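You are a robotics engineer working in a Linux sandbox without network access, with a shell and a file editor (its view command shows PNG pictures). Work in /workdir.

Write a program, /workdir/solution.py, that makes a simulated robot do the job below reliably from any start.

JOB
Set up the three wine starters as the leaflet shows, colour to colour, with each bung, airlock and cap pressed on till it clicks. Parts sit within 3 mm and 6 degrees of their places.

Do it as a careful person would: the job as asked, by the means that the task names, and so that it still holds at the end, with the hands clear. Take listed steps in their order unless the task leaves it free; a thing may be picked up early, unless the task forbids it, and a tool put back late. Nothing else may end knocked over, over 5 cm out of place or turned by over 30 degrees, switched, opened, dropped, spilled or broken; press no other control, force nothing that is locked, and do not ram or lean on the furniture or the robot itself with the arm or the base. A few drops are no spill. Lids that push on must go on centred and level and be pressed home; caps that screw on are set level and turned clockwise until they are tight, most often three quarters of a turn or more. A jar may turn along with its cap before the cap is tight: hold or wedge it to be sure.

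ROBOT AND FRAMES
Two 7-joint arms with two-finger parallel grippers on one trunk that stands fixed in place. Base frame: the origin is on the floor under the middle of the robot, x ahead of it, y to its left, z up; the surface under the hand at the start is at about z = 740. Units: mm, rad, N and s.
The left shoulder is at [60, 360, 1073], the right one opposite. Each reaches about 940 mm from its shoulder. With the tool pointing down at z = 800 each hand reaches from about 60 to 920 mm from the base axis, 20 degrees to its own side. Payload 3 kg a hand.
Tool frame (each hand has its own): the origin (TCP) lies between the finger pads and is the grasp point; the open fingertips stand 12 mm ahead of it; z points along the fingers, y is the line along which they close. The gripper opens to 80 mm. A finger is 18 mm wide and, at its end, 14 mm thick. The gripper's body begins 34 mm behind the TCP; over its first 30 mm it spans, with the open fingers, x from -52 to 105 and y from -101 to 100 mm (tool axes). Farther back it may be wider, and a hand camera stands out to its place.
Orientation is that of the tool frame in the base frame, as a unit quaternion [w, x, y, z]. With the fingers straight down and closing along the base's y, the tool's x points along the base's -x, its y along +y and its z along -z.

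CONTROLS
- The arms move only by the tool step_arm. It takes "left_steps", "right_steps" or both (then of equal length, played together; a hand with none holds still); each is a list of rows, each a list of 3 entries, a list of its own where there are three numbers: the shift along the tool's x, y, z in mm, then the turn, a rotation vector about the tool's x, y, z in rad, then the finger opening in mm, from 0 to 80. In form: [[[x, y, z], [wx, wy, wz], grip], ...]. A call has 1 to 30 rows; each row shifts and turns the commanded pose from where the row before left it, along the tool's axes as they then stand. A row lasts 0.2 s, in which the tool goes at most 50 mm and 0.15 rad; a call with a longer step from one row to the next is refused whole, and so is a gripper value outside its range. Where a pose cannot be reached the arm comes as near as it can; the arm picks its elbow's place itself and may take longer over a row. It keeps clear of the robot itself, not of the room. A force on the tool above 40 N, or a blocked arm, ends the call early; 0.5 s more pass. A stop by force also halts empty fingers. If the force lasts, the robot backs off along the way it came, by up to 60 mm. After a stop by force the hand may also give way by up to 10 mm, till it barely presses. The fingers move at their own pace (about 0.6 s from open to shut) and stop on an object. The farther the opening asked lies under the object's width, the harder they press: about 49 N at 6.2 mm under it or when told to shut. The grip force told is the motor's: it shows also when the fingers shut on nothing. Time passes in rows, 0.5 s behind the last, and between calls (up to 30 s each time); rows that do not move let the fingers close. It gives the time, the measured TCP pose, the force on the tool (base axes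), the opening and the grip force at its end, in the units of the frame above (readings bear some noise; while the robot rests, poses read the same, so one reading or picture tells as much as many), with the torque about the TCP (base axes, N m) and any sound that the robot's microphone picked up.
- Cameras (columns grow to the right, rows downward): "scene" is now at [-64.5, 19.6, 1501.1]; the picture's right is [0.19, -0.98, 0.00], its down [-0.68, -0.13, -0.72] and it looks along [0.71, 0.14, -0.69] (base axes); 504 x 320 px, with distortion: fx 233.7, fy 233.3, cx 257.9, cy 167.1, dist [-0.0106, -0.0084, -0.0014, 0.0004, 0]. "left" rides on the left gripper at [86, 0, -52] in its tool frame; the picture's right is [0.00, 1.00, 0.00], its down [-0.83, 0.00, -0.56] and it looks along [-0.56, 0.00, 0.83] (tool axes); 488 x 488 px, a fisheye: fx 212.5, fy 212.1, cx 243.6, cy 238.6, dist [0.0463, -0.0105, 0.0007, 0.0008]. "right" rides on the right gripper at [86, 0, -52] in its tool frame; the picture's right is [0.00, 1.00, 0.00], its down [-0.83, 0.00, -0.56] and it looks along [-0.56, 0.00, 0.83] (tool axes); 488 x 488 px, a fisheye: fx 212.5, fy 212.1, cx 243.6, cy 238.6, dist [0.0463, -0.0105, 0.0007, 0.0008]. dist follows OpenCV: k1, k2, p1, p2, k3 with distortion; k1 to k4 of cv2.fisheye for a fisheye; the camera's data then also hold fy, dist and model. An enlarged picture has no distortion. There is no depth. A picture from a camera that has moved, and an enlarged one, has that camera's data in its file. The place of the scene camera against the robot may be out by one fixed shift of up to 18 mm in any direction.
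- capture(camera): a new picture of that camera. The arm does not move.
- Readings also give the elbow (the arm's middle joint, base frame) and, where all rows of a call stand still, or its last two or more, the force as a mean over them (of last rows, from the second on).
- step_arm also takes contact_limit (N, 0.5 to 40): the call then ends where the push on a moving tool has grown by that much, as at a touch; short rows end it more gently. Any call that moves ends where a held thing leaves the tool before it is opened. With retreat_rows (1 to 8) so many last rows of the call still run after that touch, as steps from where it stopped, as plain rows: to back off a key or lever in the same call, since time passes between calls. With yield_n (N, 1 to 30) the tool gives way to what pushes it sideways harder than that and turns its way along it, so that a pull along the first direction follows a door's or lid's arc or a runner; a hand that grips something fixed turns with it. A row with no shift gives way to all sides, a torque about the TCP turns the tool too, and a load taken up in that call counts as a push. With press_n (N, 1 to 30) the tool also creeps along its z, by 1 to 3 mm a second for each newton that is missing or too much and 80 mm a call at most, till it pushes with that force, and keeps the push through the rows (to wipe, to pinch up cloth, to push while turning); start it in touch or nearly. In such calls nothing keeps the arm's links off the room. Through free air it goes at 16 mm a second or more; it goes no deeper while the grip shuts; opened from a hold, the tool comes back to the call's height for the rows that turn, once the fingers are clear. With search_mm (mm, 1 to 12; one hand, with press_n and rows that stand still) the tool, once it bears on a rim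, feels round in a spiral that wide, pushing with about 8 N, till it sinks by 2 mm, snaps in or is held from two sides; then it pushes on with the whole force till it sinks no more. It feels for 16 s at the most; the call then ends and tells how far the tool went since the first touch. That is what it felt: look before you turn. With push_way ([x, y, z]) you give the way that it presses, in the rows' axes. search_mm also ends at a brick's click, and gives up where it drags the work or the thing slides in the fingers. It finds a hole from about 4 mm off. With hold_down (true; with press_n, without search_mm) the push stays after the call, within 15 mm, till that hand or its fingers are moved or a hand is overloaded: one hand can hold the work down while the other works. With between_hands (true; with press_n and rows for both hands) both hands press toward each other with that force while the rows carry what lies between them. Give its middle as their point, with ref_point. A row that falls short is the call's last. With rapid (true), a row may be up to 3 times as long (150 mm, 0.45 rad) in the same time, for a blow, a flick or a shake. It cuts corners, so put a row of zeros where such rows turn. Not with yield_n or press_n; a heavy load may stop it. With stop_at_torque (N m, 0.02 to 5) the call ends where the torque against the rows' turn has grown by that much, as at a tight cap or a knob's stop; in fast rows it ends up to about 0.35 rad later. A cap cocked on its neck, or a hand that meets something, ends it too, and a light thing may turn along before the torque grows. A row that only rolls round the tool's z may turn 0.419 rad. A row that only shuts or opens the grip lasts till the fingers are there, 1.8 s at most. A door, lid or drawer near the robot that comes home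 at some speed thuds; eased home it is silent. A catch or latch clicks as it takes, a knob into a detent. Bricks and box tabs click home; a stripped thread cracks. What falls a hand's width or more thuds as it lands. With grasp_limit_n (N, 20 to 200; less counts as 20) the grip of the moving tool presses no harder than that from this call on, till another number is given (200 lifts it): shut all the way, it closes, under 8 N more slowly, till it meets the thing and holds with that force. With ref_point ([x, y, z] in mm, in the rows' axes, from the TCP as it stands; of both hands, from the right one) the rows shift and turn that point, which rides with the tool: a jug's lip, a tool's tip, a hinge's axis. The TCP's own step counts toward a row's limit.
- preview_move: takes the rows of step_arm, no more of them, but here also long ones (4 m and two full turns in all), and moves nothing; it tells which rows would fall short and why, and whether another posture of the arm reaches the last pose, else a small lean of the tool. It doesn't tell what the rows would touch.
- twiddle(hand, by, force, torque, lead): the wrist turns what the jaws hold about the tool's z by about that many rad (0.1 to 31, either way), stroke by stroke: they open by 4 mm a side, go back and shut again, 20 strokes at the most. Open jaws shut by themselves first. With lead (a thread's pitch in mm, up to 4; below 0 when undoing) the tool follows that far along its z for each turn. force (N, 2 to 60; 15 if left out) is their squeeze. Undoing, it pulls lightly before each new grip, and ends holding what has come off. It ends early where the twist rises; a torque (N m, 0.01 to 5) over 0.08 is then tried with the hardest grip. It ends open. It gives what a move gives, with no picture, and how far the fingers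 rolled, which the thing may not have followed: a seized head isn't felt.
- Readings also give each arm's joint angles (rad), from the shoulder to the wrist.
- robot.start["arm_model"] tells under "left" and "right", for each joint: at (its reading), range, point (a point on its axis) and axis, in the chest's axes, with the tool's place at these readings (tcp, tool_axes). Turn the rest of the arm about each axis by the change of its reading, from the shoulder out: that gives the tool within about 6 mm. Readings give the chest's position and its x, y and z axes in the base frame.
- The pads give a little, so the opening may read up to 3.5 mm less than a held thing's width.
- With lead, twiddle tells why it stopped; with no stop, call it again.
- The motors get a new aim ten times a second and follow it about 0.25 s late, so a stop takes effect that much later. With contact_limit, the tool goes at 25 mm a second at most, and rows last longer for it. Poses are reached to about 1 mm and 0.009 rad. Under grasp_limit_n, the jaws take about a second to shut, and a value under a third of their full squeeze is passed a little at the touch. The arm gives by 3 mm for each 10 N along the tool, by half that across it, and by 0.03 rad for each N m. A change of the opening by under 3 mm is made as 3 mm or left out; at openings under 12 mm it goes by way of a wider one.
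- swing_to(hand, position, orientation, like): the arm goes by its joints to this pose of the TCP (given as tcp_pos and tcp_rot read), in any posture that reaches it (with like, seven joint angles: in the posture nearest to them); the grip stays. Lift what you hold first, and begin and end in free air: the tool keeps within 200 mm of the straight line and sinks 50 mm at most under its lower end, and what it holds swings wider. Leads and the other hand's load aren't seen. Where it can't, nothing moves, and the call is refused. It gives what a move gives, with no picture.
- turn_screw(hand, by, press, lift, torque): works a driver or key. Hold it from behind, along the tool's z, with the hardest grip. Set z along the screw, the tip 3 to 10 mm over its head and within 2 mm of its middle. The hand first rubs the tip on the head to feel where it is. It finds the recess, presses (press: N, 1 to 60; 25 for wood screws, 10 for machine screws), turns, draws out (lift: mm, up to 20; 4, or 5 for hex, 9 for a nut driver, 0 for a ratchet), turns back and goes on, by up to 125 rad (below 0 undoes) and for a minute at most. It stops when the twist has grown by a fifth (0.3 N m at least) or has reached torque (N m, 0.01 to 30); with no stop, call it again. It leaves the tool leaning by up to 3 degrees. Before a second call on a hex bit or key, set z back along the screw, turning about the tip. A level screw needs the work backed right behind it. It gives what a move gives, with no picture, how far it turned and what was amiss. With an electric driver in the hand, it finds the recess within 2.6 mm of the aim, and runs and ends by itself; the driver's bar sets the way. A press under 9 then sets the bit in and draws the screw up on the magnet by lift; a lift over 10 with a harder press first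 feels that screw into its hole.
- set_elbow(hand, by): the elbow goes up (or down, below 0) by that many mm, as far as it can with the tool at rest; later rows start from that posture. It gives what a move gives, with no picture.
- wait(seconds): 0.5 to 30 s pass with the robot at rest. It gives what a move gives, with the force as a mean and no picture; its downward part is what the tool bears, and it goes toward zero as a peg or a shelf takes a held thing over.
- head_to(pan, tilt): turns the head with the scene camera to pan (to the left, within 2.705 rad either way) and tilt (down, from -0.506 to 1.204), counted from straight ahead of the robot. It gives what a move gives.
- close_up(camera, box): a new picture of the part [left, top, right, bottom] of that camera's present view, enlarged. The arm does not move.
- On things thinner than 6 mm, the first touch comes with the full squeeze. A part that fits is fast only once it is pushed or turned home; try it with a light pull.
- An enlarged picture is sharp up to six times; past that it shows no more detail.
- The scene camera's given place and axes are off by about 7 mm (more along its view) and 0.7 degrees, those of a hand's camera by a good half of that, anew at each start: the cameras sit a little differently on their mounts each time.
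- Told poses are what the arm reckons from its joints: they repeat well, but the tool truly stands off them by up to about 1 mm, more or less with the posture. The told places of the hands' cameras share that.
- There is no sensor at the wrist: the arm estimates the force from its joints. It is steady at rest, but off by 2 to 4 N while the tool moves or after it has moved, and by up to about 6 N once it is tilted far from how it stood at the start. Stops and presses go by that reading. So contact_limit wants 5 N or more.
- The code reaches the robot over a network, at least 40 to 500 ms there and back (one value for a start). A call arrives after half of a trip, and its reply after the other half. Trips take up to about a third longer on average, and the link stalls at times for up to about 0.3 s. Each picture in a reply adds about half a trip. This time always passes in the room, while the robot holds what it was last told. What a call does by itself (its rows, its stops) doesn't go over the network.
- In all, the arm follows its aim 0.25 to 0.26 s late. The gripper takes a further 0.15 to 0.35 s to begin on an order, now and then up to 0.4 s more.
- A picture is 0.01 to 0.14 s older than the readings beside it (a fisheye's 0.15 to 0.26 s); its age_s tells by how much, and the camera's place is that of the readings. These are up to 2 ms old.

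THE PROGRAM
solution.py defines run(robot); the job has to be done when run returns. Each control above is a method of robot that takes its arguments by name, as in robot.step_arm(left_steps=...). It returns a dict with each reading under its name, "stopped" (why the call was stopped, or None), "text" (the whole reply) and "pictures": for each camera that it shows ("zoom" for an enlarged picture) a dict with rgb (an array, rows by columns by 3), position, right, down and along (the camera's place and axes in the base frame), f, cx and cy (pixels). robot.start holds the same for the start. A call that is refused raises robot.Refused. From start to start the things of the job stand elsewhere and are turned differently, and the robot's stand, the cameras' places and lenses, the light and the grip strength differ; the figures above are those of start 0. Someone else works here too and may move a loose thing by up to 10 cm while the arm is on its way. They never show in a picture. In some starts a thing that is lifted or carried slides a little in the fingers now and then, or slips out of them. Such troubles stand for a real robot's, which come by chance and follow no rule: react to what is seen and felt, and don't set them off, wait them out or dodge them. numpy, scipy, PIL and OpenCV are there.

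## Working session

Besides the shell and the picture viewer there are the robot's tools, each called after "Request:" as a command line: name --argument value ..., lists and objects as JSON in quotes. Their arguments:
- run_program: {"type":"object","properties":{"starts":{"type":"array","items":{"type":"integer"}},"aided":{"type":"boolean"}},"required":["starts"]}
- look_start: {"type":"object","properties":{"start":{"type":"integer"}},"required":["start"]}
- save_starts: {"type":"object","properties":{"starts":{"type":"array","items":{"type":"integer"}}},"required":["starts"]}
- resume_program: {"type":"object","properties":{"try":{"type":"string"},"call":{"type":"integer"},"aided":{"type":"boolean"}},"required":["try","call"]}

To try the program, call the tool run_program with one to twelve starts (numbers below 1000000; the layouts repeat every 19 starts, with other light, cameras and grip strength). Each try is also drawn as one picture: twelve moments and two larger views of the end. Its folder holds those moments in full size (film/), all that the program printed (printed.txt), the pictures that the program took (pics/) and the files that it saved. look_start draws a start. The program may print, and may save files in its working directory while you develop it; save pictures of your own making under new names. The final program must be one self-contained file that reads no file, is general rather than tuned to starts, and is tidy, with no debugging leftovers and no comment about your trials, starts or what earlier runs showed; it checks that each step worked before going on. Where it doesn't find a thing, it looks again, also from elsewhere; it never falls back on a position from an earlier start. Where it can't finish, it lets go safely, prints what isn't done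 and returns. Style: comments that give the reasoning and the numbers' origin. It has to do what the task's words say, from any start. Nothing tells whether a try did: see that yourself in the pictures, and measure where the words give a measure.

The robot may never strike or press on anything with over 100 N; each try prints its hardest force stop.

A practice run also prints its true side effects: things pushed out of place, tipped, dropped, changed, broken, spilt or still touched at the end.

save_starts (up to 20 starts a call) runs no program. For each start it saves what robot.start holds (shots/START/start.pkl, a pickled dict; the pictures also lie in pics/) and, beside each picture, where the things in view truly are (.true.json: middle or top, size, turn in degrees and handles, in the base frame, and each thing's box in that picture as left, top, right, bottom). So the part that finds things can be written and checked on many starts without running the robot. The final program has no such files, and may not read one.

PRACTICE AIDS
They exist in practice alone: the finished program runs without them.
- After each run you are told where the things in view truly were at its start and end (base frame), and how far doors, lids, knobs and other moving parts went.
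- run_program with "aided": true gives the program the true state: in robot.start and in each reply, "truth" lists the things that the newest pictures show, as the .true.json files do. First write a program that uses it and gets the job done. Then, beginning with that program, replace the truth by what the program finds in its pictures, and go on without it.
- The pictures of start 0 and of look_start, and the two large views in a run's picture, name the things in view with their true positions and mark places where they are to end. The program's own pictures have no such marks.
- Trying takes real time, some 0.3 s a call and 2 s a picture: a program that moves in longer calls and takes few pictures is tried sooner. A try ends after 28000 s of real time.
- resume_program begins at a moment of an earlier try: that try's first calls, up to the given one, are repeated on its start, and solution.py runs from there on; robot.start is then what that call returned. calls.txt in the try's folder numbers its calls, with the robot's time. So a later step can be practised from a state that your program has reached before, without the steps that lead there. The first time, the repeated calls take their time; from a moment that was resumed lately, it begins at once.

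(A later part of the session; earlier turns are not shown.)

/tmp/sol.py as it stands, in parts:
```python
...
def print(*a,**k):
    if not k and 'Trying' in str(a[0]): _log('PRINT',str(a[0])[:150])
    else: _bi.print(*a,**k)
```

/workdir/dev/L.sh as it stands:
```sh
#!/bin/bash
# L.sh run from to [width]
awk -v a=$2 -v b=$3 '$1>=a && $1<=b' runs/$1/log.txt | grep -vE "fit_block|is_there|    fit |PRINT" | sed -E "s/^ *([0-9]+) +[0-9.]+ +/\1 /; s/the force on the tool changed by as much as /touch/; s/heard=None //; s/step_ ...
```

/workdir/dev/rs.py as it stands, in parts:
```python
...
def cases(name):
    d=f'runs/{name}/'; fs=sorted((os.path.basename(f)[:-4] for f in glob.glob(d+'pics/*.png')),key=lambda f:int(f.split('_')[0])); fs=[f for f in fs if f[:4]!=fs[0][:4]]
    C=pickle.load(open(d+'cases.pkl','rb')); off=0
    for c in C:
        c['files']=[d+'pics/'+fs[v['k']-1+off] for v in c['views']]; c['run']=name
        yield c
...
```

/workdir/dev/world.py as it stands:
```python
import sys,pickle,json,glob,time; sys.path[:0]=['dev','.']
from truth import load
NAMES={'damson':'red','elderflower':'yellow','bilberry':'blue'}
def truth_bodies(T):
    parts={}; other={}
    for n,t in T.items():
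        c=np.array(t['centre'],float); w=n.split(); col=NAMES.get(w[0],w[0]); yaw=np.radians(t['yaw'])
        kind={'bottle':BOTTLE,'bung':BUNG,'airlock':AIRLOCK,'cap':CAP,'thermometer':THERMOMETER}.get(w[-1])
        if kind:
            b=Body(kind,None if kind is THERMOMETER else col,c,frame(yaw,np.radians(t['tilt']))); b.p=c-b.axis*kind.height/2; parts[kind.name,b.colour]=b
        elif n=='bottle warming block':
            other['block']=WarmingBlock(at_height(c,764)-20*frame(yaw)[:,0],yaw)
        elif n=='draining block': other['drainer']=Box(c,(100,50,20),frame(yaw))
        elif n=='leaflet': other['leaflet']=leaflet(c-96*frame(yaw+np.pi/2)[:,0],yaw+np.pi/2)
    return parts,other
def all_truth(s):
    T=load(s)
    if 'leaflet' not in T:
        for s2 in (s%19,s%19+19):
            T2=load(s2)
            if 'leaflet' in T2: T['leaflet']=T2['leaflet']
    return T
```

```bash
cd /workdir; cat src/b_vision.py
```

```text
# ----------------------------------------------------------------------------- pictures

TABLE_RGB = np.array([180.0, 168.0, 140.0])      # the table's wood in neutral light


def camera_pose(picture):
    axes = np.array([picture["right"], picture["down"], picture["along"]]).T
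    return np.array(picture["position"], float), Rotation.from_matrix(axes).as_matrix()


class View:
    """A hand camera's picture with its geometry."""

    def __init__(self, picture, gain, mount, hand_pose, opening):
        self.told = camera_pose(picture)
        self.f = np.array([picture["f"], picture.get("fy", picture["f"])])
        self.centre = np.array([picture["cx"], picture["cy"]])
        self.lens = [*picture["dist"][::-1], 1] if picture.get("model") == "fisheye" else None
        self.rgb = cv2.GaussianBlur(picture["rgb"].astype(np.float32), (0, 0), 0.7) * np.float32(gain)
        self.shape = np.array(self.rgb.shape[1::-1])
        self.hand = [box.placed(*hand_pose) for box in (PALM, *finger_boxes(opening))]
        self.masks = {}
        self.remount(mount)

    def remount(self, mount):
        """mount: the shift and turn from the camera's told place to its true one, in its own axes."""
        self.eye, self.R = self.told[0] + self.told[1] @ mount[:3], self.told[1] @ rot(mount[3:])

    def project(self, points):
        q = (points - self.eye) @ self.R
        if self.lens is None:
            return q[..., :2] / np.maximum(q[..., 2:], 1e-3) * self.f + self.centre
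        r = np.maximum(np.hypot(q[..., 0], q[..., 1]), 1e-9)
        angle = np.arctan2(r, q[..., 2])
        return q[..., :2] * (angle * np.polyval(self.lens, angle ** 2) / r)[..., None] * self.f + self.centre

    def rays(self, pixels):
        xy = (pixels - self.centre) / self.f
        if self.lens is None:
            return unit(np.concatenate([xy, np.ones_like(xy[..., :1])], -1)) @ self.R.T
        angle = r = np.maximum(norm(xy), 1e-9)[..., None]
        for _ in range(5):
            angle = r / np.polyval(self.lens, angle ** 2)
        return np.concatenate([xy / r * np.sin(angle), np.cos(angle)], -1) @ self.R.T

    def on_plane(self, pixels, z):
        rays = self.rays(pixels)
        return self.eye + rays * ((z - self.eye[2]) / np.minimum(rays[..., 2], -1e-3))[..., None]

    def shows(self, pixels):
        """Which pixels lie in the picture, and for a fisheye within its circle."""
        inside = ((pixels > 3) & (pixels < self.shape - 4)).all(-1)
        return inside if self.lens is None else inside & (norm(pixels - self.shape / 2) < self.shape[0] / 2 - 5)

    def pixel_size(self, point):
        """How many mm one pixel covers at that point."""
        offset = point - self.eye
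        side = unit(np.cross(offset, self.R[:, 1]))
        return 1 / max(norm(self.project(point + side) - self.project(point)), 1e-3)

    def sample(self, pixels, image=None):
        """The picture, or an image of its size, at an array of rows by columns of pixel places."""
        pixels = pixels.astype(np.float32)
        return cv2.remap(self.rgb if image is None else image, pixels[..., 0], pixels[..., 1],
                         cv2.INTER_LINEAR, borderMode=cv2.BORDER_REPLICATE)

    def mask(self, colour):
        if colour not in self.masks:
            self.masks[colour] = chroma(self.rgb, colour)[1]
        return self.masks[colour]

    def cast(self, pixels, things, own=None):
        """For each pixel: the distance to the first of things or of the hand, its number, and the strip met.

        The glass of the thing called own is left out.
        """
        rays = self.rays(pixels)
        distance, which, strip = np.full(len(rays), np.inf), np.full(len(rays), -1), np.full(len(rays), -1)
        for number, thing in enumerate([*things, *self.hand]):
            offset = thing.middle - self.eye
            near = np.flatnonzero(offset @ offset - (rays @ offset) ** 2 < thing.size ** 2)
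            if len(near):
                d, s = thing.hit(self.eye, rays[near], glass=thing is not own)
                closer = d < distance[near]
                distance[near[closer]], which[near[closer]] = d[closer], number
                strip[near[closer]] = -1 if s is None else s[closer]
        return distance, which, strip

    def may_be_coloured(self, pixels, things, colour, own=None):
        """Where one of things shows that colour, or may."""
        _, which, strip = self.cast(pixels, things, own)
        out = np.zeros(len(pixels), bool)
        for number, thing in enumerate(things):
            if thing.colour == colour:
                out |= (which == number) & np.isin(thing.kind.looks[strip * (which == number)], (COLOURED, UNSURE))
        return out


def chroma(rgb, colour):
    """How much of a colour there is: in grey levels, for placing edges, and as a share from 0 to 1.

    The painted parts reach 0.7 to 0.9 of their brightest channel. The table reaches about 0.1 in
    red and 0.25 in yellow, more in its shadows, so yellow needs the higher threshold.
    """
    r, g, b = rgb[..., 0], rgb[..., 1], rgb[..., 2]
    if colour == "red":
        level, low = r - np.maximum(g, b), 0.22
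    elif colour == "blue":
        level, low = np.minimum(b - r, 1.6 * (b - g)), 0.17
    else:
        level, low = np.minimum(r, 1.25 * g) - b - 2 * np.maximum(0.65 * r - g, 0), 0.42
    return level, np.clip((level / (rgb.max(-1) + 8) - low) / 0.25, 0, 1)


def table_grid(spacing):
    x, y = np.meshgrid(np.arange(WORK_AREA[0], WORK_AREA[1], spacing),
                       np.arange(-WORK_AREA[2], WORK_AREA[2], spacing), indexing="ij")
    return np.stack([x, y, np.full(x.shape, TABLE)], -1)


def white_balance(view):
    """Channel gains that give the table, which fills most of the view below the camera, its usual tint."""
    grid = table_grid(10)
    pixels = view.project(grid)
    below = view.shows(pixels) & (norm(grid[..., :2] - view.eye[:2] - [80, 0]) < 250)
    gain = TABLE_RGB / np.median(view.sample(pixels)[below], 0)
    return gain / gain.mean()


# ----------------------------------------------------------------------------- measuring by edges

def outline(body, view, others):
    """Points of the body at which the picture must show an edge, with the edge's normal in the picture.

    For a painted part these are the borders of its colour, with the normal pointing out of it.
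    """
    kind, spacing = body.kind, max(1.5, 2 * view.pixel_size(body.middle))
    points, tangents = [], []
    for r, z in kind.rims:
        a = np.linspace(0, 2 * np.pi, max(8, int(2 * np.pi * r / spacing)), endpoint=False)
        points.append(np.c_[r * np.cos(a), r * np.sin(a), np.full(len(a), z)])
        tangents.append(np.c_[-np.sin(a), np.cos(a), np.zeros(len(a))])
    eye = body.to_own(view.eye)
    for r0, z0, r1, z1 in kind.strips[np.abs(kind.strips[:, 3] - kind.strips[:, 1]) > 2]:
        cosine = (r0 + (r1 - r0) / (z1 - z0) * (eye[2] - z0)) / max(np.hypot(*eye[:2]), 1e-6)
        count = max(1, int(abs(z1 - z0) / spacing))
        for side in (-1, 1) if abs(cosine) < 1 else ():      # the two lines along which the sight grazes the strip
            a = np.arctan2(eye[1], eye[0]) + side * np.arccos(cosine)
            start, end = (np.array([r * np.cos(a), r * np.sin(a), z]) for r, z in ((r0, z0), (r1, z1)))
            points.append(start + (np.arange(count)[:, None] + 0.5) / count * (end - start))
            tangents.append(np.tile(unit(end - start), (count, 1)))
    points, tangents = body.to_world(np.vstack(points)), body.to_world(np.vstack(tangents)) - body.p
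    pixels = view.project(points)
    along = unit(view.project(points + 0.05 * tangents) - pixels)
    normals = np.c_[-along[:, 1], along[:, 0]]
    keep = view.shows(pixels)
    points, pixels, normals = points[keep], pixels[keep], normals[keep]

    things = [body, *others]
    (d0, w0, s0), (d1, w1, s1) = (view.cast(pixels + side * 0.03 * normals, things, body) for side in (-1, 1))
    s0, s1 = np.where(w0 == 0, s0, -1), np.where(w1 == 0, s1, -1)
    if body.colour is None:
        keep = (s0 != s1) & (np.minimum(d0, d1) > norm(points - view.eye) - 3)
    else:
        in0, in1 = ((s >= 0) & (kind.looks[s] == COLOURED) for s in (s0, s1))
        normals[in1] *= -1
        keep = in0 != in1
        keep[keep] = ~view.may_be_coloured(pixels[keep] + 0.5 * normals[keep], things, body.colour, body)
    return points[keep], normals[keep]


def find_edges(view, points, normals, colour, reach):
    """Looks for each edge along its normal, reach pixels either way. Gives its pixel and whether it was there."""
    pixels, rows = view.project(points), np.arange(len(points))
    half = int(2 * reach) + 6
    steps = np.arange(-half, half + 1) / 2
    line = pixels[:, None] + steps[None, :, None] * normals[:, None]
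    sideways = (normals @ [[0, 1], [-1, 0]])[:, None]
    rgb = np.mean([view.sample(line + k * sideways) for k in (-1, 0, 1)], 0)
    steps = steps[6:-6]
    if colour is None:
        # Steel mirrors its surroundings, so any step will do, and the nearest clear one is taken.
        slope = norm(gaussian_filter1d(np.log(rgb + 20), 1.5, axis=1, order=1))[:, 6:-6]
        peak = (slope >= np.roll(slope, 1, 1)) & (slope >= np.roll(slope, -1, 1))
        score, least = peak * np.tanh(slope / 0.02) * np.exp(-(steps / reach) ** 2), 0.15
    else:
        level, share = chroma(rgb, colour)
        slope = -gaussian_filter1d(level, 1.5, axis=1, order=1)[:, 6:-6]
        drop = share[:, :-12] - share[:, 12:]
        score, least = slope * drop * (drop > 0.35), 0.5
    best = np.clip(score.argmax(1), 1, len(steps) - 2)
    a, b, c = (slope[rows, best + k] for k in (-1, 0, 1))
    offset = steps[best] + np.clip(0.25 * (a - c) / np.minimum(a - 2 * b + c, -1e-9), -0.5, 0.5)
    return pixels + offset[:, None] * normals, score[rows, best] > least


def refine(apply, sigma, bodies, views, scene, reaches):
    """Fits the numbers x, from which apply(x) places the bodies or mounts the cameras, to the edges seen.

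    sigma is how far each number is expected to stray from 0; reaches are the mm searched in each round.
    Gives the share of the expected edge points that were found in place, and the number expected.
    """
    sigma = np.asarray(sigma, float)
    x = np.zeros(len(sigma))
    for reach in reaches:
        apply(x)
        marks, expected = [], 0
        for view in views:
            for body in bodies:
                points, normals = outline(body, view, [t for t in (*bodies, *scene) if t is not body])
                if len(points):
                    mm = view.pixel_size(body.middle)
                    seen, ok = find_edges(view, points, normals, body.colour, max(reach / mm, 2))
                    marks.append((view, body, body.to_own(points[ok]), normals[ok], seen[ok], mm))
                    expected += len(points)
        if sum(len(mark[2]) for mark in marks) < 12:
            apply(np.zeros(len(sigma)))
            return 0.0, expected

        def misses(numbers):
            apply(numbers)
            return np.concatenate([((v.project(b.to_world(local)) - seen) * normals).sum(1) * mm
                                   for v, b, local, normals, seen, mm in marks])

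        # A miss counts less and less beyond a pixel, or beyond a quarter of the reach while that is wide.
        scale = np.concatenate([np.full(len(mark[2]), max(mark[5], reach / 4, 0.3)) for mark in marks])
        miss = misses(x)
        slopes = np.array([(misses(x + 0.01 * step) - miss) * 100 for step in np.diag(sigma)]).T
        change = np.zeros(len(x))
        for _ in range(6):
            weight = 1 / (1 + ((miss + slopes @ change) / scale) ** 2) / np.maximum(2 * scale, 0.8) ** 2
            change = -np.linalg.solve(slopes.T * weight @ slopes + np.eye(len(x)),
                                      slopes.T * weight @ miss + x / sigma)
        x = x + change * sigma
    return float((np.abs(misses(x)) < 2 * scale).sum() / expected), expected


def fit(bodies, views, scene, shift, turn=(0, 0, 0), axes=np.eye(3), pivot=None, reaches=(7, 4, 2, 1.2)):
    """Moves the bodies together onto their edges.

    shift and turn tell how far they may have moved along and about axes, at the pivot; 0 holds them there.
    """
    before = [body.copy() for body in bodies]
    pivot = bodies[0].middle if pivot is None else pivot
    sigma = np.r_[shift, turn]

    def apply(x):
        move = np.zeros(6)
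        move[sigma > 0] = x
        R = rot(axes @ move[3:])
        for body, old in zip(bodies, before):
            body.p, body.R = pivot + R @ (old.p - pivot) + axes @ move[:3], R @ old.R

    return refine(apply, sigma[sigma > 0], bodies, views, scene, reaches)


def fit_resting(body, views, scene, rise=0.0, reaches=(7, 4, 2, 1.2)):
    """Fits a part that rests on something: it may have slid and, if it lies, turned and rocked a little."""
    lying = np.sin(body.lean) > 0.1
    fit([body], views, scene, (5, 5, rise), (0, 0.03 * lying, 0.1 * lying), frame(body.yaw),
        body.point(body.kind.bulk), reaches)
    body.R = frame(body.yaw, body.lean)


def fit_held(body, views, scene, pivot, across):
    """Fits a part in the fingers, which may have slid down and swung about their closing line, across.

    One camera tells distance only by size, and 0.2 mm on an outline would make 1 mm of it. So the
    fit may move the part along the sight, but that share of the move is taken back.
    """
    axes, local = np.array([unit(pivot - views[0].eye), across, UP]).T, body.to_own(pivot)
    fit([body], views, scene, (3, 2, 4), (0.01, 0.05, 0), axes, pivot, reaches=(10, 6, 3, 1.5, 1.2))
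    body.p = body.p - axes[:, 0] * np.linalg.solve(axes, body.to_world(local) - pivot)[0]


def fit_block(block, views, scene, shift=8.0, calibrate=False):
    """Fits the warming block to its rings; with calibrate, also the mount of the camera that took the views."""
    p, yaw, mount = block.p, block.yaw, np.zeros(6)
    sigma = [shift, shift, shift / 150]
    if calibrate:
        # The mount is told to about 4 mm and 0.4 degrees, the arm's place in each view to under 1 mm.
        sigma += [3.0] * 3 + [0.006] * 3 + [0.05] * (3 * len(views))

    def apply(x):
        block.place(p + [x[0], x[1], 0], yaw + x[2])
        if calibrate:
            mount[:] = x[3:9]
            for view, slack in zip(views, x[9:].reshape(-1, 3)):
                view.remount(mount + np.r_[slack, 0, 0, 0])

    rings = list(block.rings.values())
    scene = [thing for thing in scene if thing not in rings and thing is not block.plate]
    share, count = refine(apply, sigma, rings, views, scene, (shift, shift, 4, 2, 1.2))
    return share, count, mount


# ----------------------------------------------------------------------------- finding painted things

def stencil(body, view, scene):
    """How the body should show: a grid of pixels round it, 1 where coloured, and where that can be judged."""
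    skin = view.project(body.skin())
    margin = 5 / view.pixel_size(body.middle) + 1
< truncated lines 303-326 >
... step))
    rows, columns = (np.arange(-pad, n + pad) * step for n in grid.shape[:2])
    seen = view.sample(grid[0, 0] + np.stack(np.meshgrid(columns, rows), -1), view.mask(body.colour))
    common = cv2.matchTemplate(seen, inner, cv2.TM_CCORR)
    score = common / (inner.sum() + cv2.matchTemplate(seen, np.float32(judged), cv2.TM_CCORR) - common)
    row, column = np.unravel_index(score.argmax(), score.shape)
    if pad:
        moved = pixel + step * (np.array([column, row]) - pad)
        body.p = body.p + view.on_plane(moved, body.middle[2]) - body.middle
    return float(score[row, column])


def agreement(body, views, scene):
    """The mean overlap in the better half of the views; the others may have unknown things in the way."""
    scores = sorted((s for s in (overlap(body, view, scene) for view in views) if s is not None), reverse=True)
    return float(np.sum(scores[:(len(scores) + 1) // 2 + 1]) / max((len(scores) + 1) // 2 + 1, 1)
                 if len(scores) > 2 else 0.85 * np.mean(scores or [0]))


def blobs(view, colour):
    """Middles of the patches of a colour, as pixels."""
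    _, _, stats, middles = cv2.connectedComponentsWithStats(np.uint8(view.mask(colour) > 0.5))
    return middles[1:][(stats[1:, cv2.CC_STAT_AREA] >= 8) & view.shows(middles[1:])]


def candidates(template, views, scene):
    """Places where the template, moved at its height, fits a patch of its colour, as (agreement, body), best first."""
    found = []
    for view in views:
        for pixel in blobs(view, template.colour):
            body = template.copy()
            body.p = body.p + view.on_plane(pixel, body.middle[2]) - body.middle
            if not in_work_area(body.p) or any(norm(body.p - other.p) < 10 for _, other in found):
                continue
            overlap(body, view, scene, slide=body.size)
            if (overlap(body, view, scene, slide=8) or 0) > 0.2:
                if all(norm(body.p - other.p) > 5 for _, other in found):
                    found.append((agreement(body, views, scene), body))
    return sorted(found, key=lambda pair: -pair[0])


def find_block(views):
    """The warming block, from three rings in a row, or None."""
    rings = [candidates(Body(RING, c, (0, 0, TABLE + RING.found_at)), views, [])[:4] for c in COLOURS]
    best = (0.0, None)
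    for first, second in ((0, 2), (0, 1), (1, 2)):      # any two rings tell where the third must be
        for _, a in rings[first]:
            for _, b in rings[second]:
                step = (b.p - a.p) / (second - first)
                if abs(norm(step) - WarmingBlock.PITCH) < 12:
                    block = WarmingBlock(a.p + (1 - first) * step, np.arctan2(step[1], step[0]))
                    score = np.mean([agreement(ring, views, []) for ring in block.rings.values()])
                    best = max(best, (score, block), key=lambda pair: pair[0])
    return best[1] if best[0] > 0.25 else None


def find_airlocks(bungs, views, scene):
    """The airlocks. Their collars hardly show from afar, but each stands beside a bung, all on one side of the row."""
    along = unit(max((a.p - b.p for a in bungs for b in bungs), key=norm))
    rows = []
    for side in (-1, 1):
        across = side * ROWS_APART * np.cross(UP, along)
        holes = [at_height(bung.p + across, TABLE + AIRLOCK.found_at) for bung in bungs]
        scores = {(c, n): agreement(Body(AIRLOCK, c, holes[n]), views, scene) for c in COLOURS for n in range(3)}
        for order in permutations(range(3)):
            rows.append((sum(scores[pair] for pair in zip(COLOURS, order)),
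                         [Body(AIRLOCK, c, holes[n]) for c, n in zip(COLOURS, order)]))
    score, airlocks = max(rows, key=lambda row: row[0])
    return airlocks if score > 0.3 else None


# ----------------------------------------------------------------------------- finding paper and steel

CELL = 3.0      # mm, of the maps of the table


def blur(image, sigma):
    return cv2.GaussianBlur(np.float32(image), (0, 0), sigma)


def table_map(views, scene, height, feature):
    """The mean over the views of feature(rgb, clear) at a height over the table; near views count more.

    clear is 1 where nothing known is in the way.
    """
    grid, total, weight = table_grid(CELL) + height * UP, 0, 0.1
    for view in views:
        free = np.ones(view.rgb.shape[:2], np.uint8)
        for piece in (piece for thing in scene for piece in thing.pieces()):
            if ((piece - view.eye) @ view.R[:, 2] > 0).all():
                hull = cv2.convexHull(np.int32(view.project(piece) + 0.5))
                cv2.fillConvexPoly(free, hull, 0)
                cv2.polylines(free, [hull], True, 0, 5)
        pixels = view.project(grid)
        hand = np.uint8(view.cast(pixels.reshape(-1, 2), [])[1] >= 0).reshape(grid.shape[:2])
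        clear = np.float32(view.shows(pixels) * view.sample(pixels, free) * (1 - cv2.dilate(hand, np.ones((7, 7)))))
        near = clear * (300 / norm(grid - view.eye)) ** 3
        total, weight = total + near * feature(view.sample(pixels), clear), weight + near
    return np.float32(total / weight)


def tints(rgb):
    return np.log((rgb + 5) / (TABLE_RGB + 5))


def greyness(rgb):
    """0 for the table's wood, about 0.15 for white paper and less for steel, which mirrors the wood."""
    return tints(rgb) @ [-0.5, -0.5, 1]


def steeliness(rgb, clear):
    """High for a small patch that is greyer than the wood round it and has edges in all directions,
    which the table's joints and the shadows of larger things have not."""
    def mean(image, sigma):
        return blur(image * clear, sigma) / (blur(clear, sigma) + 1e-3)

    dx, dy = np.gradient(mean(tints(rgb).mean(-1), 0.8))
    xx, xy, yy = mean(dx * dx, 3), mean(dx * dy, 3), mean(dy * dy, 3)
    corner = np.sqrt(np.maximum((xx + yy) / 2 - np.hypot((xx - yy) / 2, xy), 0))
    grey = greyness(rgb)
    return np.minimum(corner, 0.05) + 0.6 * np.clip(mean(grey, 3) - mean(grey, 12), -0.05, 0.05)


def find_leaflet(views, scene, beyond):
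    """The leaflet, from its lower edge: a line as long as it is wide, with wood in front and only paper behind."""
    def weighed(image, kernel):
        return cv2.filter2D(image, -1, np.float32(kernel), borderType=cv2.BORDER_REPLICATE)

    grey = table_map(views, scene, 0, lambda rgb, _: np.clip(greyness(rgb), 0, 0.2))
    grid, best, half = table_grid(CELL), (0.0, None), LEAFLET_WIDTH / 2
    taken = np.float32(Relief(scene).height(grid, 1) > TABLE)
    back, aside = np.meshgrid(np.arange(-55, 56) * CELL, np.arange(-105, 106) * CELL, indexing="ij")
    for yaw in np.radians(np.arange(-30, 31, 1.0)):
        u, v = back * np.cos(yaw) + aside * np.sin(yaw), np.abs(aside * np.cos(yaw) - back * np.sin(yaw))
        # The step is taken over 12 mm, where it has to end with the leaflet, and over 80 mm, which shadows are not.
        kernel = np.sign(u) * ((np.abs(u) < 12) / 12 * np.where(v < half, 1, -1 * (v < half + 90))
                               + (np.abs(u) < 80) / 80 * (v < half))
        empty = (weighed(taken, (u > 20) & (v < half - 20)) < 0.5) & (grid[..., 0] > beyond)
        step = weighed(grey, kernel) * empty * CELL ** 2 / LEAFLET_WIDTH
        if step.max() > best[0]:
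            best = step.max(), leaflet(grid.reshape(-1, 3)[step.argmax()], yaw)
    return best[1] if best[0] > 0.06 else None


def find_table(views, scene):
    """Which cells of the map lie at least 45 mm inside the table's edges."""
    def not_wood(rgb, clear):
        tint = tints(rgb)
        return (np.ptp(tint, axis=-1) > 0.11) | (tint.mean(-1) < np.median(tint[clear > 0]) - 0.5)

    odd = table_map(views, scene, 0, not_wood)
    wood = cv2.morphologyEx(np.uint8(blur(odd, 2) < 0.45), cv2.MORPH_CLOSE, np.ones((25, 25)))
    _, labels, stats, _ = cv2.connectedComponentsWithStats(cv2.erode(wood, np.ones((31, 31)), borderValue=0))
    return labels == 1 + stats[1:, cv2.CC_STAT_AREA].argmax()


def likeliest_spot(part, views, scene, ground, table, tried):
    """The spot on the table, away from those tried, that looks most like the part and is not explained otherwise."""
    grid = table_grid(CELL)
    if part.colour is None:
        score = blur(table_map(views, scene, 16, steeliness), 2)
    else:      # the blocks hide nothing that lies on them
        scene = [thing for thing in scene if thing.colour == part.colour or thing.middle[2] > TABLE + 50]
        heights = ground.height(grid, 1)[..., None] - TABLE + (40 if part.kind is BOTTLE else 15)
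        score = blur(table_map(views, scene, heights, lambda rgb, _: chroma(rgb, part.colour)[1]), 6)
    for spot in tried:
        score[norm(grid[..., :2] - spot[:2]) < 22] = 0
    return grid.reshape(-1, 3)[(score * table).argmax()]


def edge_field(view, body):
    """Which way the edges of a picture run, as the cosine and sine of twice the angle, fading where they are faint.

    Glossy paint pales over its last half millimetre, where it mirrors, so finer detail is blurred away.
    """
    if body.colour is None:
        image, faint = np.log(view.rgb + 20), 0.015
    else:
        image, faint = np.maximum(chroma(view.rgb, body.colour)[0] / (view.rgb.max(-1) + 8), 0)[..., None], 0.02
    sigma = max(1.0, 0.5 / view.pixel_size(body.middle))
    dy, dx = np.gradient(sigma * blur(image, sigma).reshape(image.shape), axis=(0, 1))
    xx, xy, yy = (dx * dx).sum(-1), (dx * dy).sum(-1), (dy * dy).sum(-1)
    return np.float32(np.stack([xx - yy, 2 * xy], -1) / (xx + yy + faint ** 2)[..., None])


def edge_match(body, views, fields, scene, shifts):
    """For each shift of the body: how well the edges seen run along its outline, from 0 (by chance) to 1."""
    total, count = np.zeros(len(shifts)), 40      # an outline that is mostly hidden should not score
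    for view, field in zip(views, fields):
        points, normals = outline(body, view, scene)
        if len(points):
            points, (x, y) = points[::len(points) // 120 + 1], normals[::len(points) // 120 + 1].T
            moves = view.project(body.middle + shifts) - view.project(body.middle)
            seen = view.sample(view.project(points) + moves[:, None], field)
            total, count = total + seen[..., 0] @ (x * x - y * y) + seen[..., 1] @ (2 * x * y), count + len(points)
    return total / count


def presence(body, views, scene):
    """How well the body's outline shows where it should: 0.35 to 0.7 if it is there, up to 0.15 if not."""
    return edge_match(body, views, [edge_field(view, body) for view in views], scene, np.zeros((1, 3)))[0]


def in_sight(body, views, scene):
    """The share of the body's outline that nothing hides."""
    seen, whole = (sum(len(outline(body, view, things)[0]) for view in views) for things in (scene, []))
    return seen / max(whole, 1)


def is_gone(body, views, scene):
    """Whether the body does not show although the greater part of its outline is in plain sight."""
    return in_sight(body, views, scene) > 0.6 and presence(body, views, scene) < 0.18


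def certainty(body, views, scene):
    """Over 0.25 for a body that is there. A short piece of outline fits many things, and so does colour alone."""
    edges = presence(body, views, scene) * np.sqrt(in_sight(body, views, scene))
    return edges if body.colour is None else min(edges, agreement(body, views, scene) - 0.1)


def is_reversed(cap, views):
    """Whether a cap lies the other way round than believed. Its outline does not tell, but its hollow does.

    Brightness differs across the rim of the hollow by 0.27 and more, but on the flat top by 0.18 at most.
    """
    a, vote = np.linspace(0, 2 * np.pi, 36), 0.0
    circles = np.multiply.outer((13, 16.5), np.c_[np.cos(a), np.sin(a), 0 * a])
    for view in views:
        facing = unit(view.eye - cap.middle) @ cap.axis      # above 0, it sees what is believed to be the top
        inner, rim = view.sample(view.project(cap.to_world(circles + (facing > 0) * CAP.height * UP))).max(-1) + 1
        vote += facing ** 3 * np.clip(np.abs(np.log(inner / rim)).mean() - 0.22, -0.1, 0.1)
    return vote > 0


def shifts_within(reach):
    steps = np.arange(-reach, reach + 1, 2.0)
    return np.array([(x, y, 0) for x in steps for y in steps])


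def guesses(part, spot, leans, views, scene, ground):
    """The eight poses with those leans that fit best near a spot. Colour, or else edges, tell where each would lie."""
    kind, reach, found = part.kind, part.size + 24, []
    far, near = shifts_within(reach), shifts_within(6)
    fields = [blur(edge_field(view, Body(kind, part.colour, spot)), 1.0 / view.pixel_size(spot)) for view in views]
    for level in np.unique(ground.height(spot + far, 1)):
        poses = [(lean, level + kind.rest_height(lean)) for lean in leans]
        if kind.found_at and level > TABLE + kind.found_at:      # in a hole of the draining block
            poses.append((0.0, TABLE + kind.found_at))
        for lean, z in poses:
            for yaw, view in product(np.radians(np.arange(0, 360, 10)) if np.sin(lean) > 0.1 else [0.0],
                                     views if part.colour else views[:1]):
                body = Body(kind, part.colour, at_height(spot, z), frame(yaw, lean))
                body.p[:2] -= kind.bulk * body.axis[:2]
                if part.colour and not (overlap(body, view, scene, reach) and overlap(body, view, scene, 8)):
                    continue
                for moves in [near] if part.colour else [far, near]:
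                    borne = ground.height(body.point(kind.bulk) + moves, 1) == level
                    scores = edge_match(body, views, fields, scene, moves) * borne
                    body.p += moves[scores.argmax()]
                if borne.any():
                    found.append((scores.max() + (agreement(body, views, scene) if part.colour else 0), body))
    return [body for _, body in sorted(found, key=lambda pair: -pair[0])[:8]]


def recognise(part, spot, views, scene, ground):
    """The part near a spot, as it waits, resting on the table or a block, or propped against something; or None."""
    bodies = guesses(part, spot, part.kind.leans, views, scene, ground)
    for body in bodies:
        fit_resting(body, views, scene, reaches=(3, 2, 1.2, 1.2))
    scores = [certainty(body, views, scene) for body in bodies]
    if part.colour and bodies and max(scores) < 0.25 and agreement(bodies[0], views, scene) > 0.1:
        bodies = guesses(part, spot, np.arange(0.3, 2.0, 0.3), views, scene, ground)
        for body in bodies:
            fit([body], views, scene, (5, 5, 5), (0.15, 0.15, 0), body.R)
            body.R = frame(body.yaw, body.lean)
        scores = [certainty(body, views, scene) for body in bodies]
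    if max(scores, default=0) < 0.25:
        return None
    body = bodies[np.argmax(scores)]
    if body.kind is CAP and is_reversed(body, views):
        body.p, body.R = body.point(CAP.height), frame(body.yaw + np.pi, np.pi - body.lean)
    return body
```

```bash
cd /workdir; python3 - <<'E'
import cv2,numpy as np
d='runs/031_start43/pics/'
ims=[cv2.resize(cv2.imread(d+f+'.png'),(488,488)) for f in ('152_left','157_left','158_zoom','167_left','169_zoom','172_left')]
cv2.imwrite('/tmp/m.png',np.vstack([np.hstack(ims[:3]),np.hstack(ims[3:])]))
E
grep -n "capture\|close_up" runs/031_start43/calls.txt | sed -n 18,42p | tr '\n' ';'; ls runs/031_start43/pics/*.png | sed 's/.*\///' | sed -n 20,50p | tr '\n' ' '
```

```text
49:49 116.6 s close_up;52:52 131.8 s capture;53:53 132.1 s close_up;56:56 137.1 s capture;57:57 137.4 s close_up;66:66 152.2 s capture;67:67 152.5 s close_up;70:70 159.9 s capture;71:71 160.2 s close_up;74:74 168.9 s capture;75:75 169.2 s close_up;78:78 174.6 s capture;79:79 175.1 s close_up;93:93 212.5 s capture;94:94 212.8 s close_up;97:97 219.8 s capture;98:98 220.1 s close_up;104:104 237.2 s capture;105:105 237.5 s close_up;108:108 242.9 s capture;109:109 243.2 s close_up;120:120 280.6 s capture;121:121 281.0 s close_up;126:126 300.0 s capture;127:127 300.4 s close_up;061_left.png 062_zoom.png 066_left.png 067_zoom.png 070_left.png 071_zoom.png 082_left.png 083_zoom.png 087_left.png 088_zoom.png 092_left.png 093_zoom.png 096_left.png 097_zoom.png 114_left.png 115_zoom.png 118_left.png 119_zoom.png 126_right.png 127_zoom.png 131_right.png 132_zoom.png 145_left.png 146_zoom.png 152_left.png 153_zoom.png 157_left.png 158_zoom.png 167_left.png 169_zoom.png 172_left.png 
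```

View /tmp/m.png

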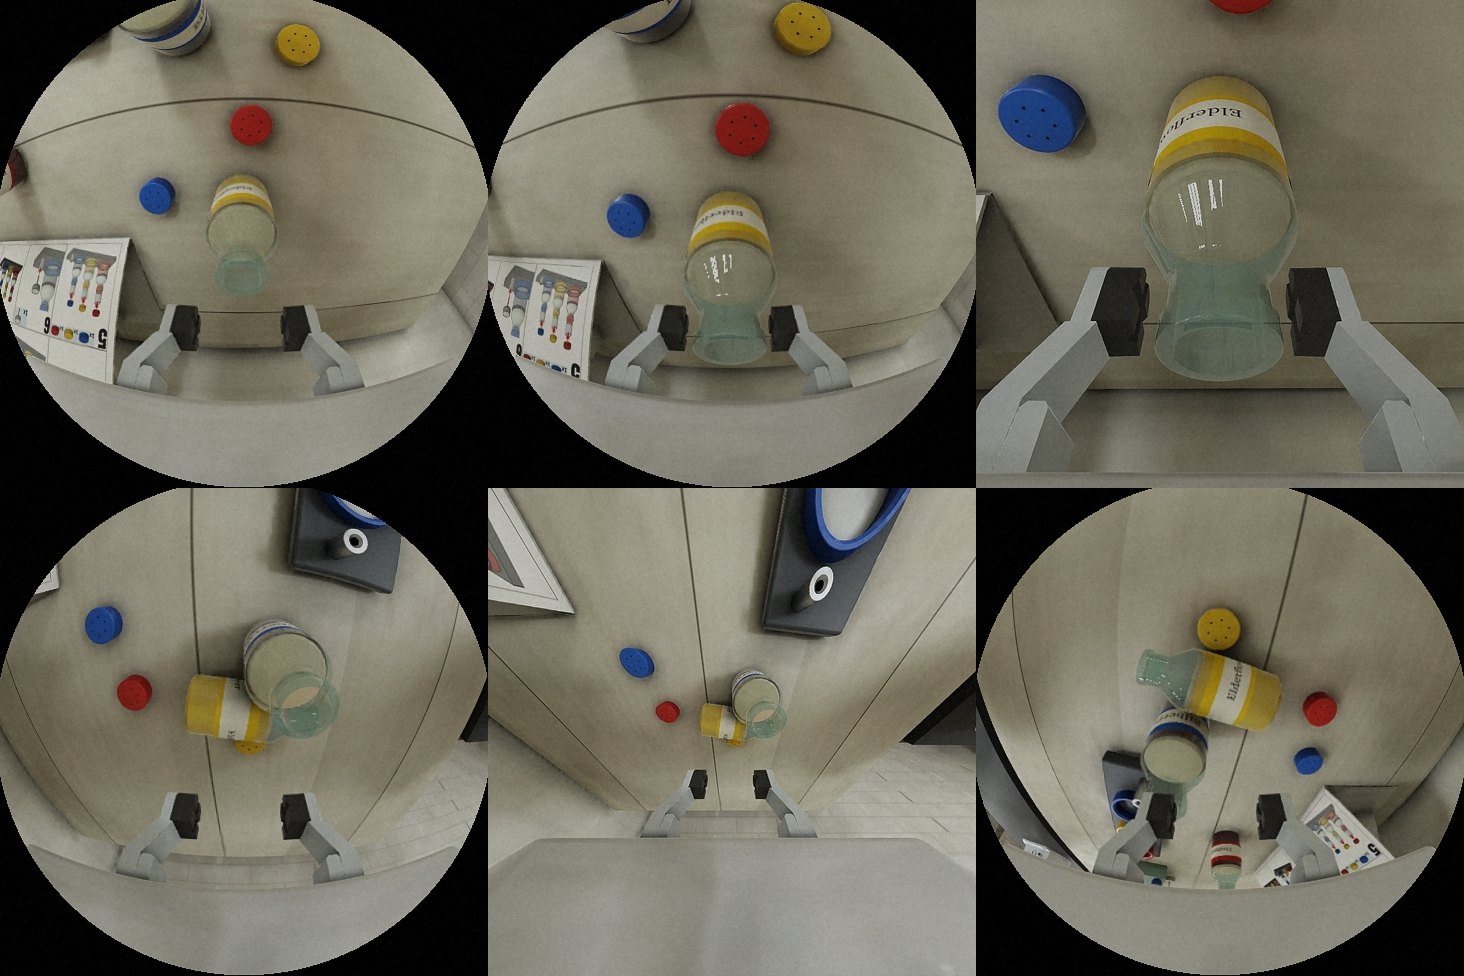

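```bash
cd /workdir; python3 - <<'E'
exec(open('dev/rs.py').read())
C=[c for c in cases('031_start43')]
for i,c in enumerate(C):
    if 105<c['n']<126: print(i,c['n'],c.keys() if i==0 else '',c.get('what'),c['files'])
import cv2,numpy as np
d='runs/031_start43/pics/'
ims=[cv2.resize(cv2.imread(d+f+'.png'),(488,488)) for f in ('131_right','145_left','146_zoom')]
cv2.imwrite('/tmp/m.png',np.hstack(ims))
E
grep -n "def draw" -A22 dev/*.py | head -50
```

```text
11 109  is ['runs/031_start43/pics/115_zoom', 'runs/031_start43/pics/119_zoom', 'runs/031_start43/pics/127_zoom', 'runs/031_start43/pics/132_zoom']
12 121  fit ['runs/031_start43/pics/146_zoom']
13 121  is ['runs/031_start43/pics/146_zoom']
dev/t_cal.py:9:def draw(view,bodies,scene=(),s=2,reach=2):
dev/t_cal.py-10-    im=cv2.resize(np.clip(view.rgb[:,:,::-1],0,255).astype(np.uint8),None,fx=s,fy=s,interpolation=cv2.INTER_CUBIC)
dev/t_cal.py-11-    for b in bodies:
dev/t_cal.py-12-        P,N=outline(b,view,[t for t in (*bodies,*scene) if t is not b])
dev/t_cal.py-13-        if not len(P): continue
dev/t_cal.py-14-        q,ok=find_edges(view,P,N,b.colour,reach)
dev/t_cal.py-15-        for i,u in enumerate(view.project(P)):
dev/t_cal.py-16-            cv2.circle(im,(int((u[0]+.5)*s*4-2),int((u[1]+.5)*s*4-2)),4,(0,255,0) if ok[i] else (255,0,255),-1,shift=2)
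dev/t_cal.py-17-    return im
dev/t_cal.py-18-if __name__=='__main__':
dev/t_cal.py-19-    d='runs/006_start0/pics/'
dev/t_cal.py-20-    g=white_balance(mk(loadpic(d+'000_left'))); print(g)
dev/t_cal.py-21-    t=time.time(); blk=find_block([mk(loadpic(d+'000_left'),g),mk(loadpic(d+'000_right'),white_balance(mk(loadpic(d+'000_right'))))]); print(blk.p,np.degrees(blk.yaw),time.time()-t)
dev/t_cal.py-22-    for name,fs in (('zoom',['%03d_zoom'%i for i in (14,17,21,24)]),('zoom3',['%03d_zoom'%i for i in (14,17,21)]),('zoom6',['%03d_zoom'%i for i in (14,17,21,24,28,29)]),('fish',['%03d_left'%i for i in (13,16,20,23)]),('fish3',['%03d_left'%i for i in (0,13,16,20)])):
dev/t_cal.py-23-        b=WarmingBlock(blk.p,blk.yaw); V=[mk(loadpic(d+f),g) for f in fs]; t=time.time()
dev/t_cal.py-24-        sh,n,m=fit_block(b,V,[],calibrate=True); print(name,round(sh,2),n,m[:3].round(2),m[3:].round(4),b.p.round(2),np.degrees(b.yaw).round(2),round(time.time()-t,1))
--
dev/vis0.py:84:def draw(view,P,ok=None,im=None,s=2):
dev/vis0.py-85-    if im is None: im=cv2.resize(np.clip(view.rgb[:,:,::-1],0,255).astype(np.uint8),None,fx=s,fy=s,interpolation=cv2.INTER_CUBIC)
dev/vis0.py-86-    for i,q in enumerate(view.project(P)):
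dev/vis0.py-87-        cv2.circle(im,(int((q[0]+.5)*s*4),int((q[1]+.5)*s*4)),4,(0,255,0) if ok is None or ok[i] else (255,0,255),-1,shift=2)
dev/vis0.py-88-    return im
```

View /tmp/m.png

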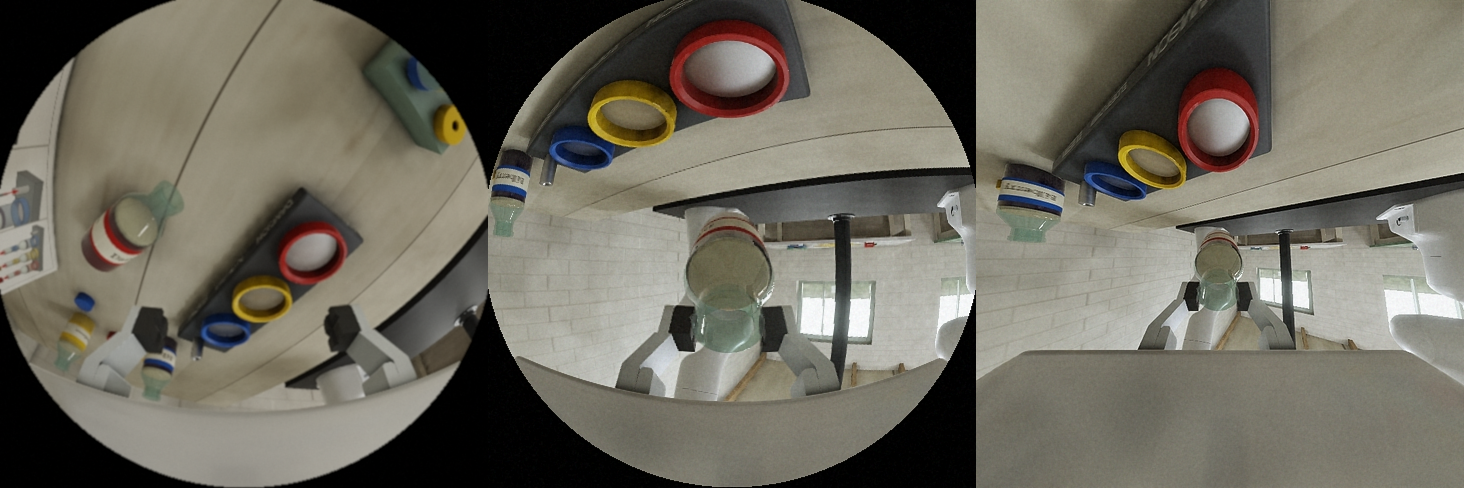

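```bash
cd /workdir; dev/L.sh 031_start41 131 175 170 | head -20; echo; dev/L.sh 031_start44 127 175 170 | head -20; echo;  dev/L.sh 031_start43 135 170 170 | head; cat /tmp/p3.py; grep -n "def job_for" -A25 dev/*.py | head -50
```

```text
132 [lim=None] stop=None heard=thud F=[-2.4, -2.1, 2.2] z=964.1 w=42.1
133 DROPPED blue bottle {name: bilberry starter bottle, centre: [346.0, 384.0, 768.0], size: [56.0, 56.0, 120.0], yaw: -97.0, tilt: 90, foot_top_z: [728.0, 807.0], n: 133
142 recognise at [441. 369. 740.] 2 (0.53, [345.9 383.9 768.2] lean 90.8 err [-0.1 -0.1  0.2] tilt 90 age 0)
150 recognise at [363. 382. 740.] 4 (0.61, [345.9 383.9 768.4] lean 90.1 err [-0.1 -0.1  0.4] tilt 90 age 0)
150 located blue bottle [345.9 383.9 768.4] lean 90.1 err [-0.1 -0.1  0.4] tilt 90 age 0 cpu 10
150 plan blue bottle  inf cpu 1.8
150 plan red bung  1.19 left slant 10 h 29.4 w 36 spins [260. 210.] to [538.  15. 870.] 0.0 cpu 0.5
159 taken [ 449.2 -223.3  779.5] lean 0.0 err [ 0.2  0.7 -0.5] tilt 0 age 0 w 27.7
164 aimed [540.9  17.  917.4] lean 0.4 err [-0.1  1.  -1.6] tilt 1 age 0  slid(tool) [0.1 0.6 0. ] REL ahead -0.8 across -1.4
165 [lim=6.0] stop=touch F=[-2.9, -3.2, 3.1] z=899.9 w=34.2
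165 lowered True [540.1  15.5 883.5] lean 0.4 err [ 0.1  0.5 -1.5] tilt 1 age 0 over 0.0
166 [lim=24.0] stop=touch heard=snap F=[-2.5, 0.1, 2.2] z=898.7 w=34.2
166 pressed True [541.   15.  882.3] lean 0.2 err [ 1.   1.  -1.7] tilt 0 age 0
170 put [541.   14.7 883.5] lean 0.0 err [ 0.  -0.3 -0.5] tilt 0 age 0
170 plan yellow bung  1.49 left slant 15 h 29.9 w 36 spins [170. 210.] to [482.  78. 870.] 0.0 cpu 0.5
172 swing left from [-0.494, 0.232, 1.241, 1.93, -0.447, 1.115, -1.691] to [0.67, 0.082, -0.002, 1.944, -0.197, 1.052, -1.861]

128 [lim=None] stop=None heard=thud F=[1.0, 0.7, -1.6] z=964.4 w=41.8
129 DROPPED yellow bottle {name: elderflower starter bottle, centre: [377.0, 320.0, 767.0], size: [56.0, 56.0, 120.0], yaw: -83.0, tilt: 91, foot_top_z: [731.0, 803.0], n
135 swing right from [-1.361, -0.545, 2.194, 1.508, 0.445, 1.323, -1.651] to [1.037, 0.368, 0.012, 1.524, -0.009, 1.253, -1.393]
142 recognise at [460. 332. 740.] 2 (0.52, [374.3 319.2 768.1] lean 91.0 err [-2.7 -0.8  1.1] tilt 91 age 0)
150 recognise at [391. 322. 740.] 4 (0.64, [374.1 318.6 767.9] lean 91.7 err [-2.9 -1.4  0.9] tilt 91 age 0)
150 located yellow bottle [374.1 318.6 767.9] lean 91.7 err [-2.9 -1.4  0.9] tilt 91 age 0 cpu 10
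150 plan yellow bottle  inf cpu 1.8
150 plan red bung  1.34 right slant -25 h 30.7 w 36 spins [ 70. 210.] to [491.  84. 870.] 0.0 cpu 0.4
159 taken [ 654.5 -173.7  779.5] lean 0.0 err [-0.5 -0.7 -0.5] tilt 0 age 0 w 28.1
164 aimed [492.2  85.4 916.9] lean 0.4 err [ 0.2  0.4 -1.1] tilt 1 age 0  slid(tool) [0.4 1.2 0.4] REL ahead -2.6 across 0.1
165 [lim=6.0] stop=touch F=[0.3, -1.3, 1.6] z=902.7 w=34.0
165 lowered True [491.9  85.6 883.9] lean 0.1 err [ 0.9 -0.4 -1.1] tilt 1 age 0 over 0.4
166 [lim=24.0] stop=touch heard=snap F=[1.0, -0.5, 2.4] z=901.1 w=34.0
166 pressed True [492.3  86.3 882.3] lean 0.1 err [ 1.3  0.3 -1.7] tilt 0 age 0
170 put [492.9  85.5 883.5] lean 0.0 err [-0.1  0.5 -0.5] tilt 0 age 0
170 plan blue bung  6.18 left slant 45 h 30.8 w 36 spins [230.  30.] to [659.  62. 870.] 0.0 cpu 3.0

135 [lim=None] stop=None heard=thud F=[-3.1, 0.0, -1.1] z=962.6 w=41.8
136 DROPPED yellow bottle {name: elderflower starter bottle, centre: [571.0, 423.0, 768.0], size: [56.0, 56.0, 120.0], yaw: 81.0, tilt: 90, foot_top_z: [730.0, 805.0], n:
145 recognise at [713. 422. 740.] 2 (0.3, [606.2 416.3 768.3] lean 90.5 err [35.2 -6.7  0.3] tilt 90 age 0)
153 recognise at [589. 419. 740.] 4 (0.5, [569.7 421.5 767.8] lean 92.0 err [-1.3 -1.5 -0.2] tilt 90 age 0)
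153 located yellow bottle [569.7 421.5 767.8] lean 92.0 err [-1.3 -1.5 -0.2] tilt 90 age 0 cpu 10
153 plan yellow bottle  inf cpu 1.9
153 plan blue bottle  0.02 left slant -5 h 113.7 w 32 spins [210. 210.] to [488. 216. 764.] 0.0 cpu 0.4
162 taken [550.8 367.5 800. ] lean 0.0 err [-1.2 -0.5  0. ] tilt 0 age 0 w 32.4
167 aimed [489.4 217.1 859.8] lean 0.1 err [-1.6  0.1 -1.2] tilt 0 age 0  slid(tool) [ 0.3 -0.5  0.3]
168 [lim=6.0] stop=touch F=[-4.1, 0.0, -3.2] z=877.3 w=32.2
__name__='x'
exec(open('dev/pl.py').read())
r=Run('030_start47'); i=next(i for i,s in enumerate(r.S) if s['n']==415); j=r.state(i); j.arms=job_for(9)[0].arms
p=j.parts[AIRLOCK,'blue']; g=j.goal(p); grips=grips_for(p)
sl=[round(np.degrees(np.arctan2(-x.turn[0,2],-x.turn[2,2]))) for x in grips]; print(sl)
for a in j.arms:
    c,sp=rate_grips(a.linkage,[g],grips,j.around_goal(p)); print(a.side,'put',[(s,round(float(x),1)) for s,x in zip(sl,c[0]) if np.isfinite(x)])
    now=Relief(j.things(p)); c,sp=rate_grips(a.linkage,resting_places(p,now,j.table),grips,now); print(a.side,'take',[(s,round(float(x),1)) for s,x in zip(sl,c.min(0)) if np.isfinite(x)])
print(g.p,[ (str(b),b.p.round()) for b in j.home])
dev/pl.py:4:def job_for(s):
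dev/pl.py-5-    st=pickle.load(open(f'shots/{s}/start.pkl','rb')); T=all_truth(s); parts,o=truth_bodies(T)
dev/pl.py-6-    j=Job.__new__(Job); j.arms=[FA(st,'left'),FA(st,'right')]; j.block=o['block']; j.drainer=o['drainer']; j.home=[]; j.lost=set()
dev/pl.py-7-    if 'leaflet' not in o: o['leaflet']=leaflet([max(max(b.p[0]+b.kind.radius for b in parts.values())+20,780),100,0],0.)
dev/pl.py-8-    j.leaflet=o['leaflet']; j.parts={(KINDS[k],c):b for (k,c),b in parts.items()}
dev/pl.py-9-    g=table_grid(CELL); j.table=(g[...,0]>270)&(abs(g[...,1])<600)&(g[...,0]<930)
dev/pl.py-10-    return j,T
dev/pl.py-11-def sim(j,part,nm):
dev/pl.py-12-    out=[]
dev/pl.py-13-    for _ in range(5):
dev/pl.py-14-        m=nm()
dev/pl.py-15-        if m is None: break
dev/pl.py-16-        if not m.arm: out.append('NONE'); j.home.append(part); break
dev/pl.py-17-        out.append(f'{m.arm.side[0]}{m.cost:.1f}')
dev/pl.py-18-        if norm(m.place.p-j.goal(part).p)<1: j.home.append(part)
dev/pl.py-19-        for a in j.arms: a.busy=a is m.arm
dev/pl.py-20-        m.part.p,m.part.R=m.place.p.copy(),m.place.R
dev/pl.py-21-    else: out.append('LOOP'); j.home.append(part)
dev/pl.py-22-    if out: j.row.append(('ASIDE '+str(part)+':' if 'move_aside' in nm.__code__.co_names else (part.colour or 'T')[0]+':')+'>'.join(out))
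dev/pl.py-23-def play(j):
dev/pl.py-24-    j.row=[]; j.survey=lambda:None; j.handle=lambda p,nm:sim(j,p,nm); j.do(); return ' '.join(j.row)
dev/pl.py-25-if __name__=='__main__':
dev/pl.py-26-  for s in map(int,sys.argv[1:]):
dev/pl.py-27-    j,T=job_for(s); t=T['dial thermometer']; p=j.parts[THERMOMETER,None]
dev/pl.py-28-    p.R=frame(np.radians(t['yaw'])+np.pi/2,np.radians(t['tilt'])); p.p=np.array(t['centre'])-24*p.axis; p.p[2]=740+THERMOMETER.rest_height(p.lean)
dev/pl.py-29-    t0=time.time(); print(s,play(j),round(time.time()-t0),flush=True)
```

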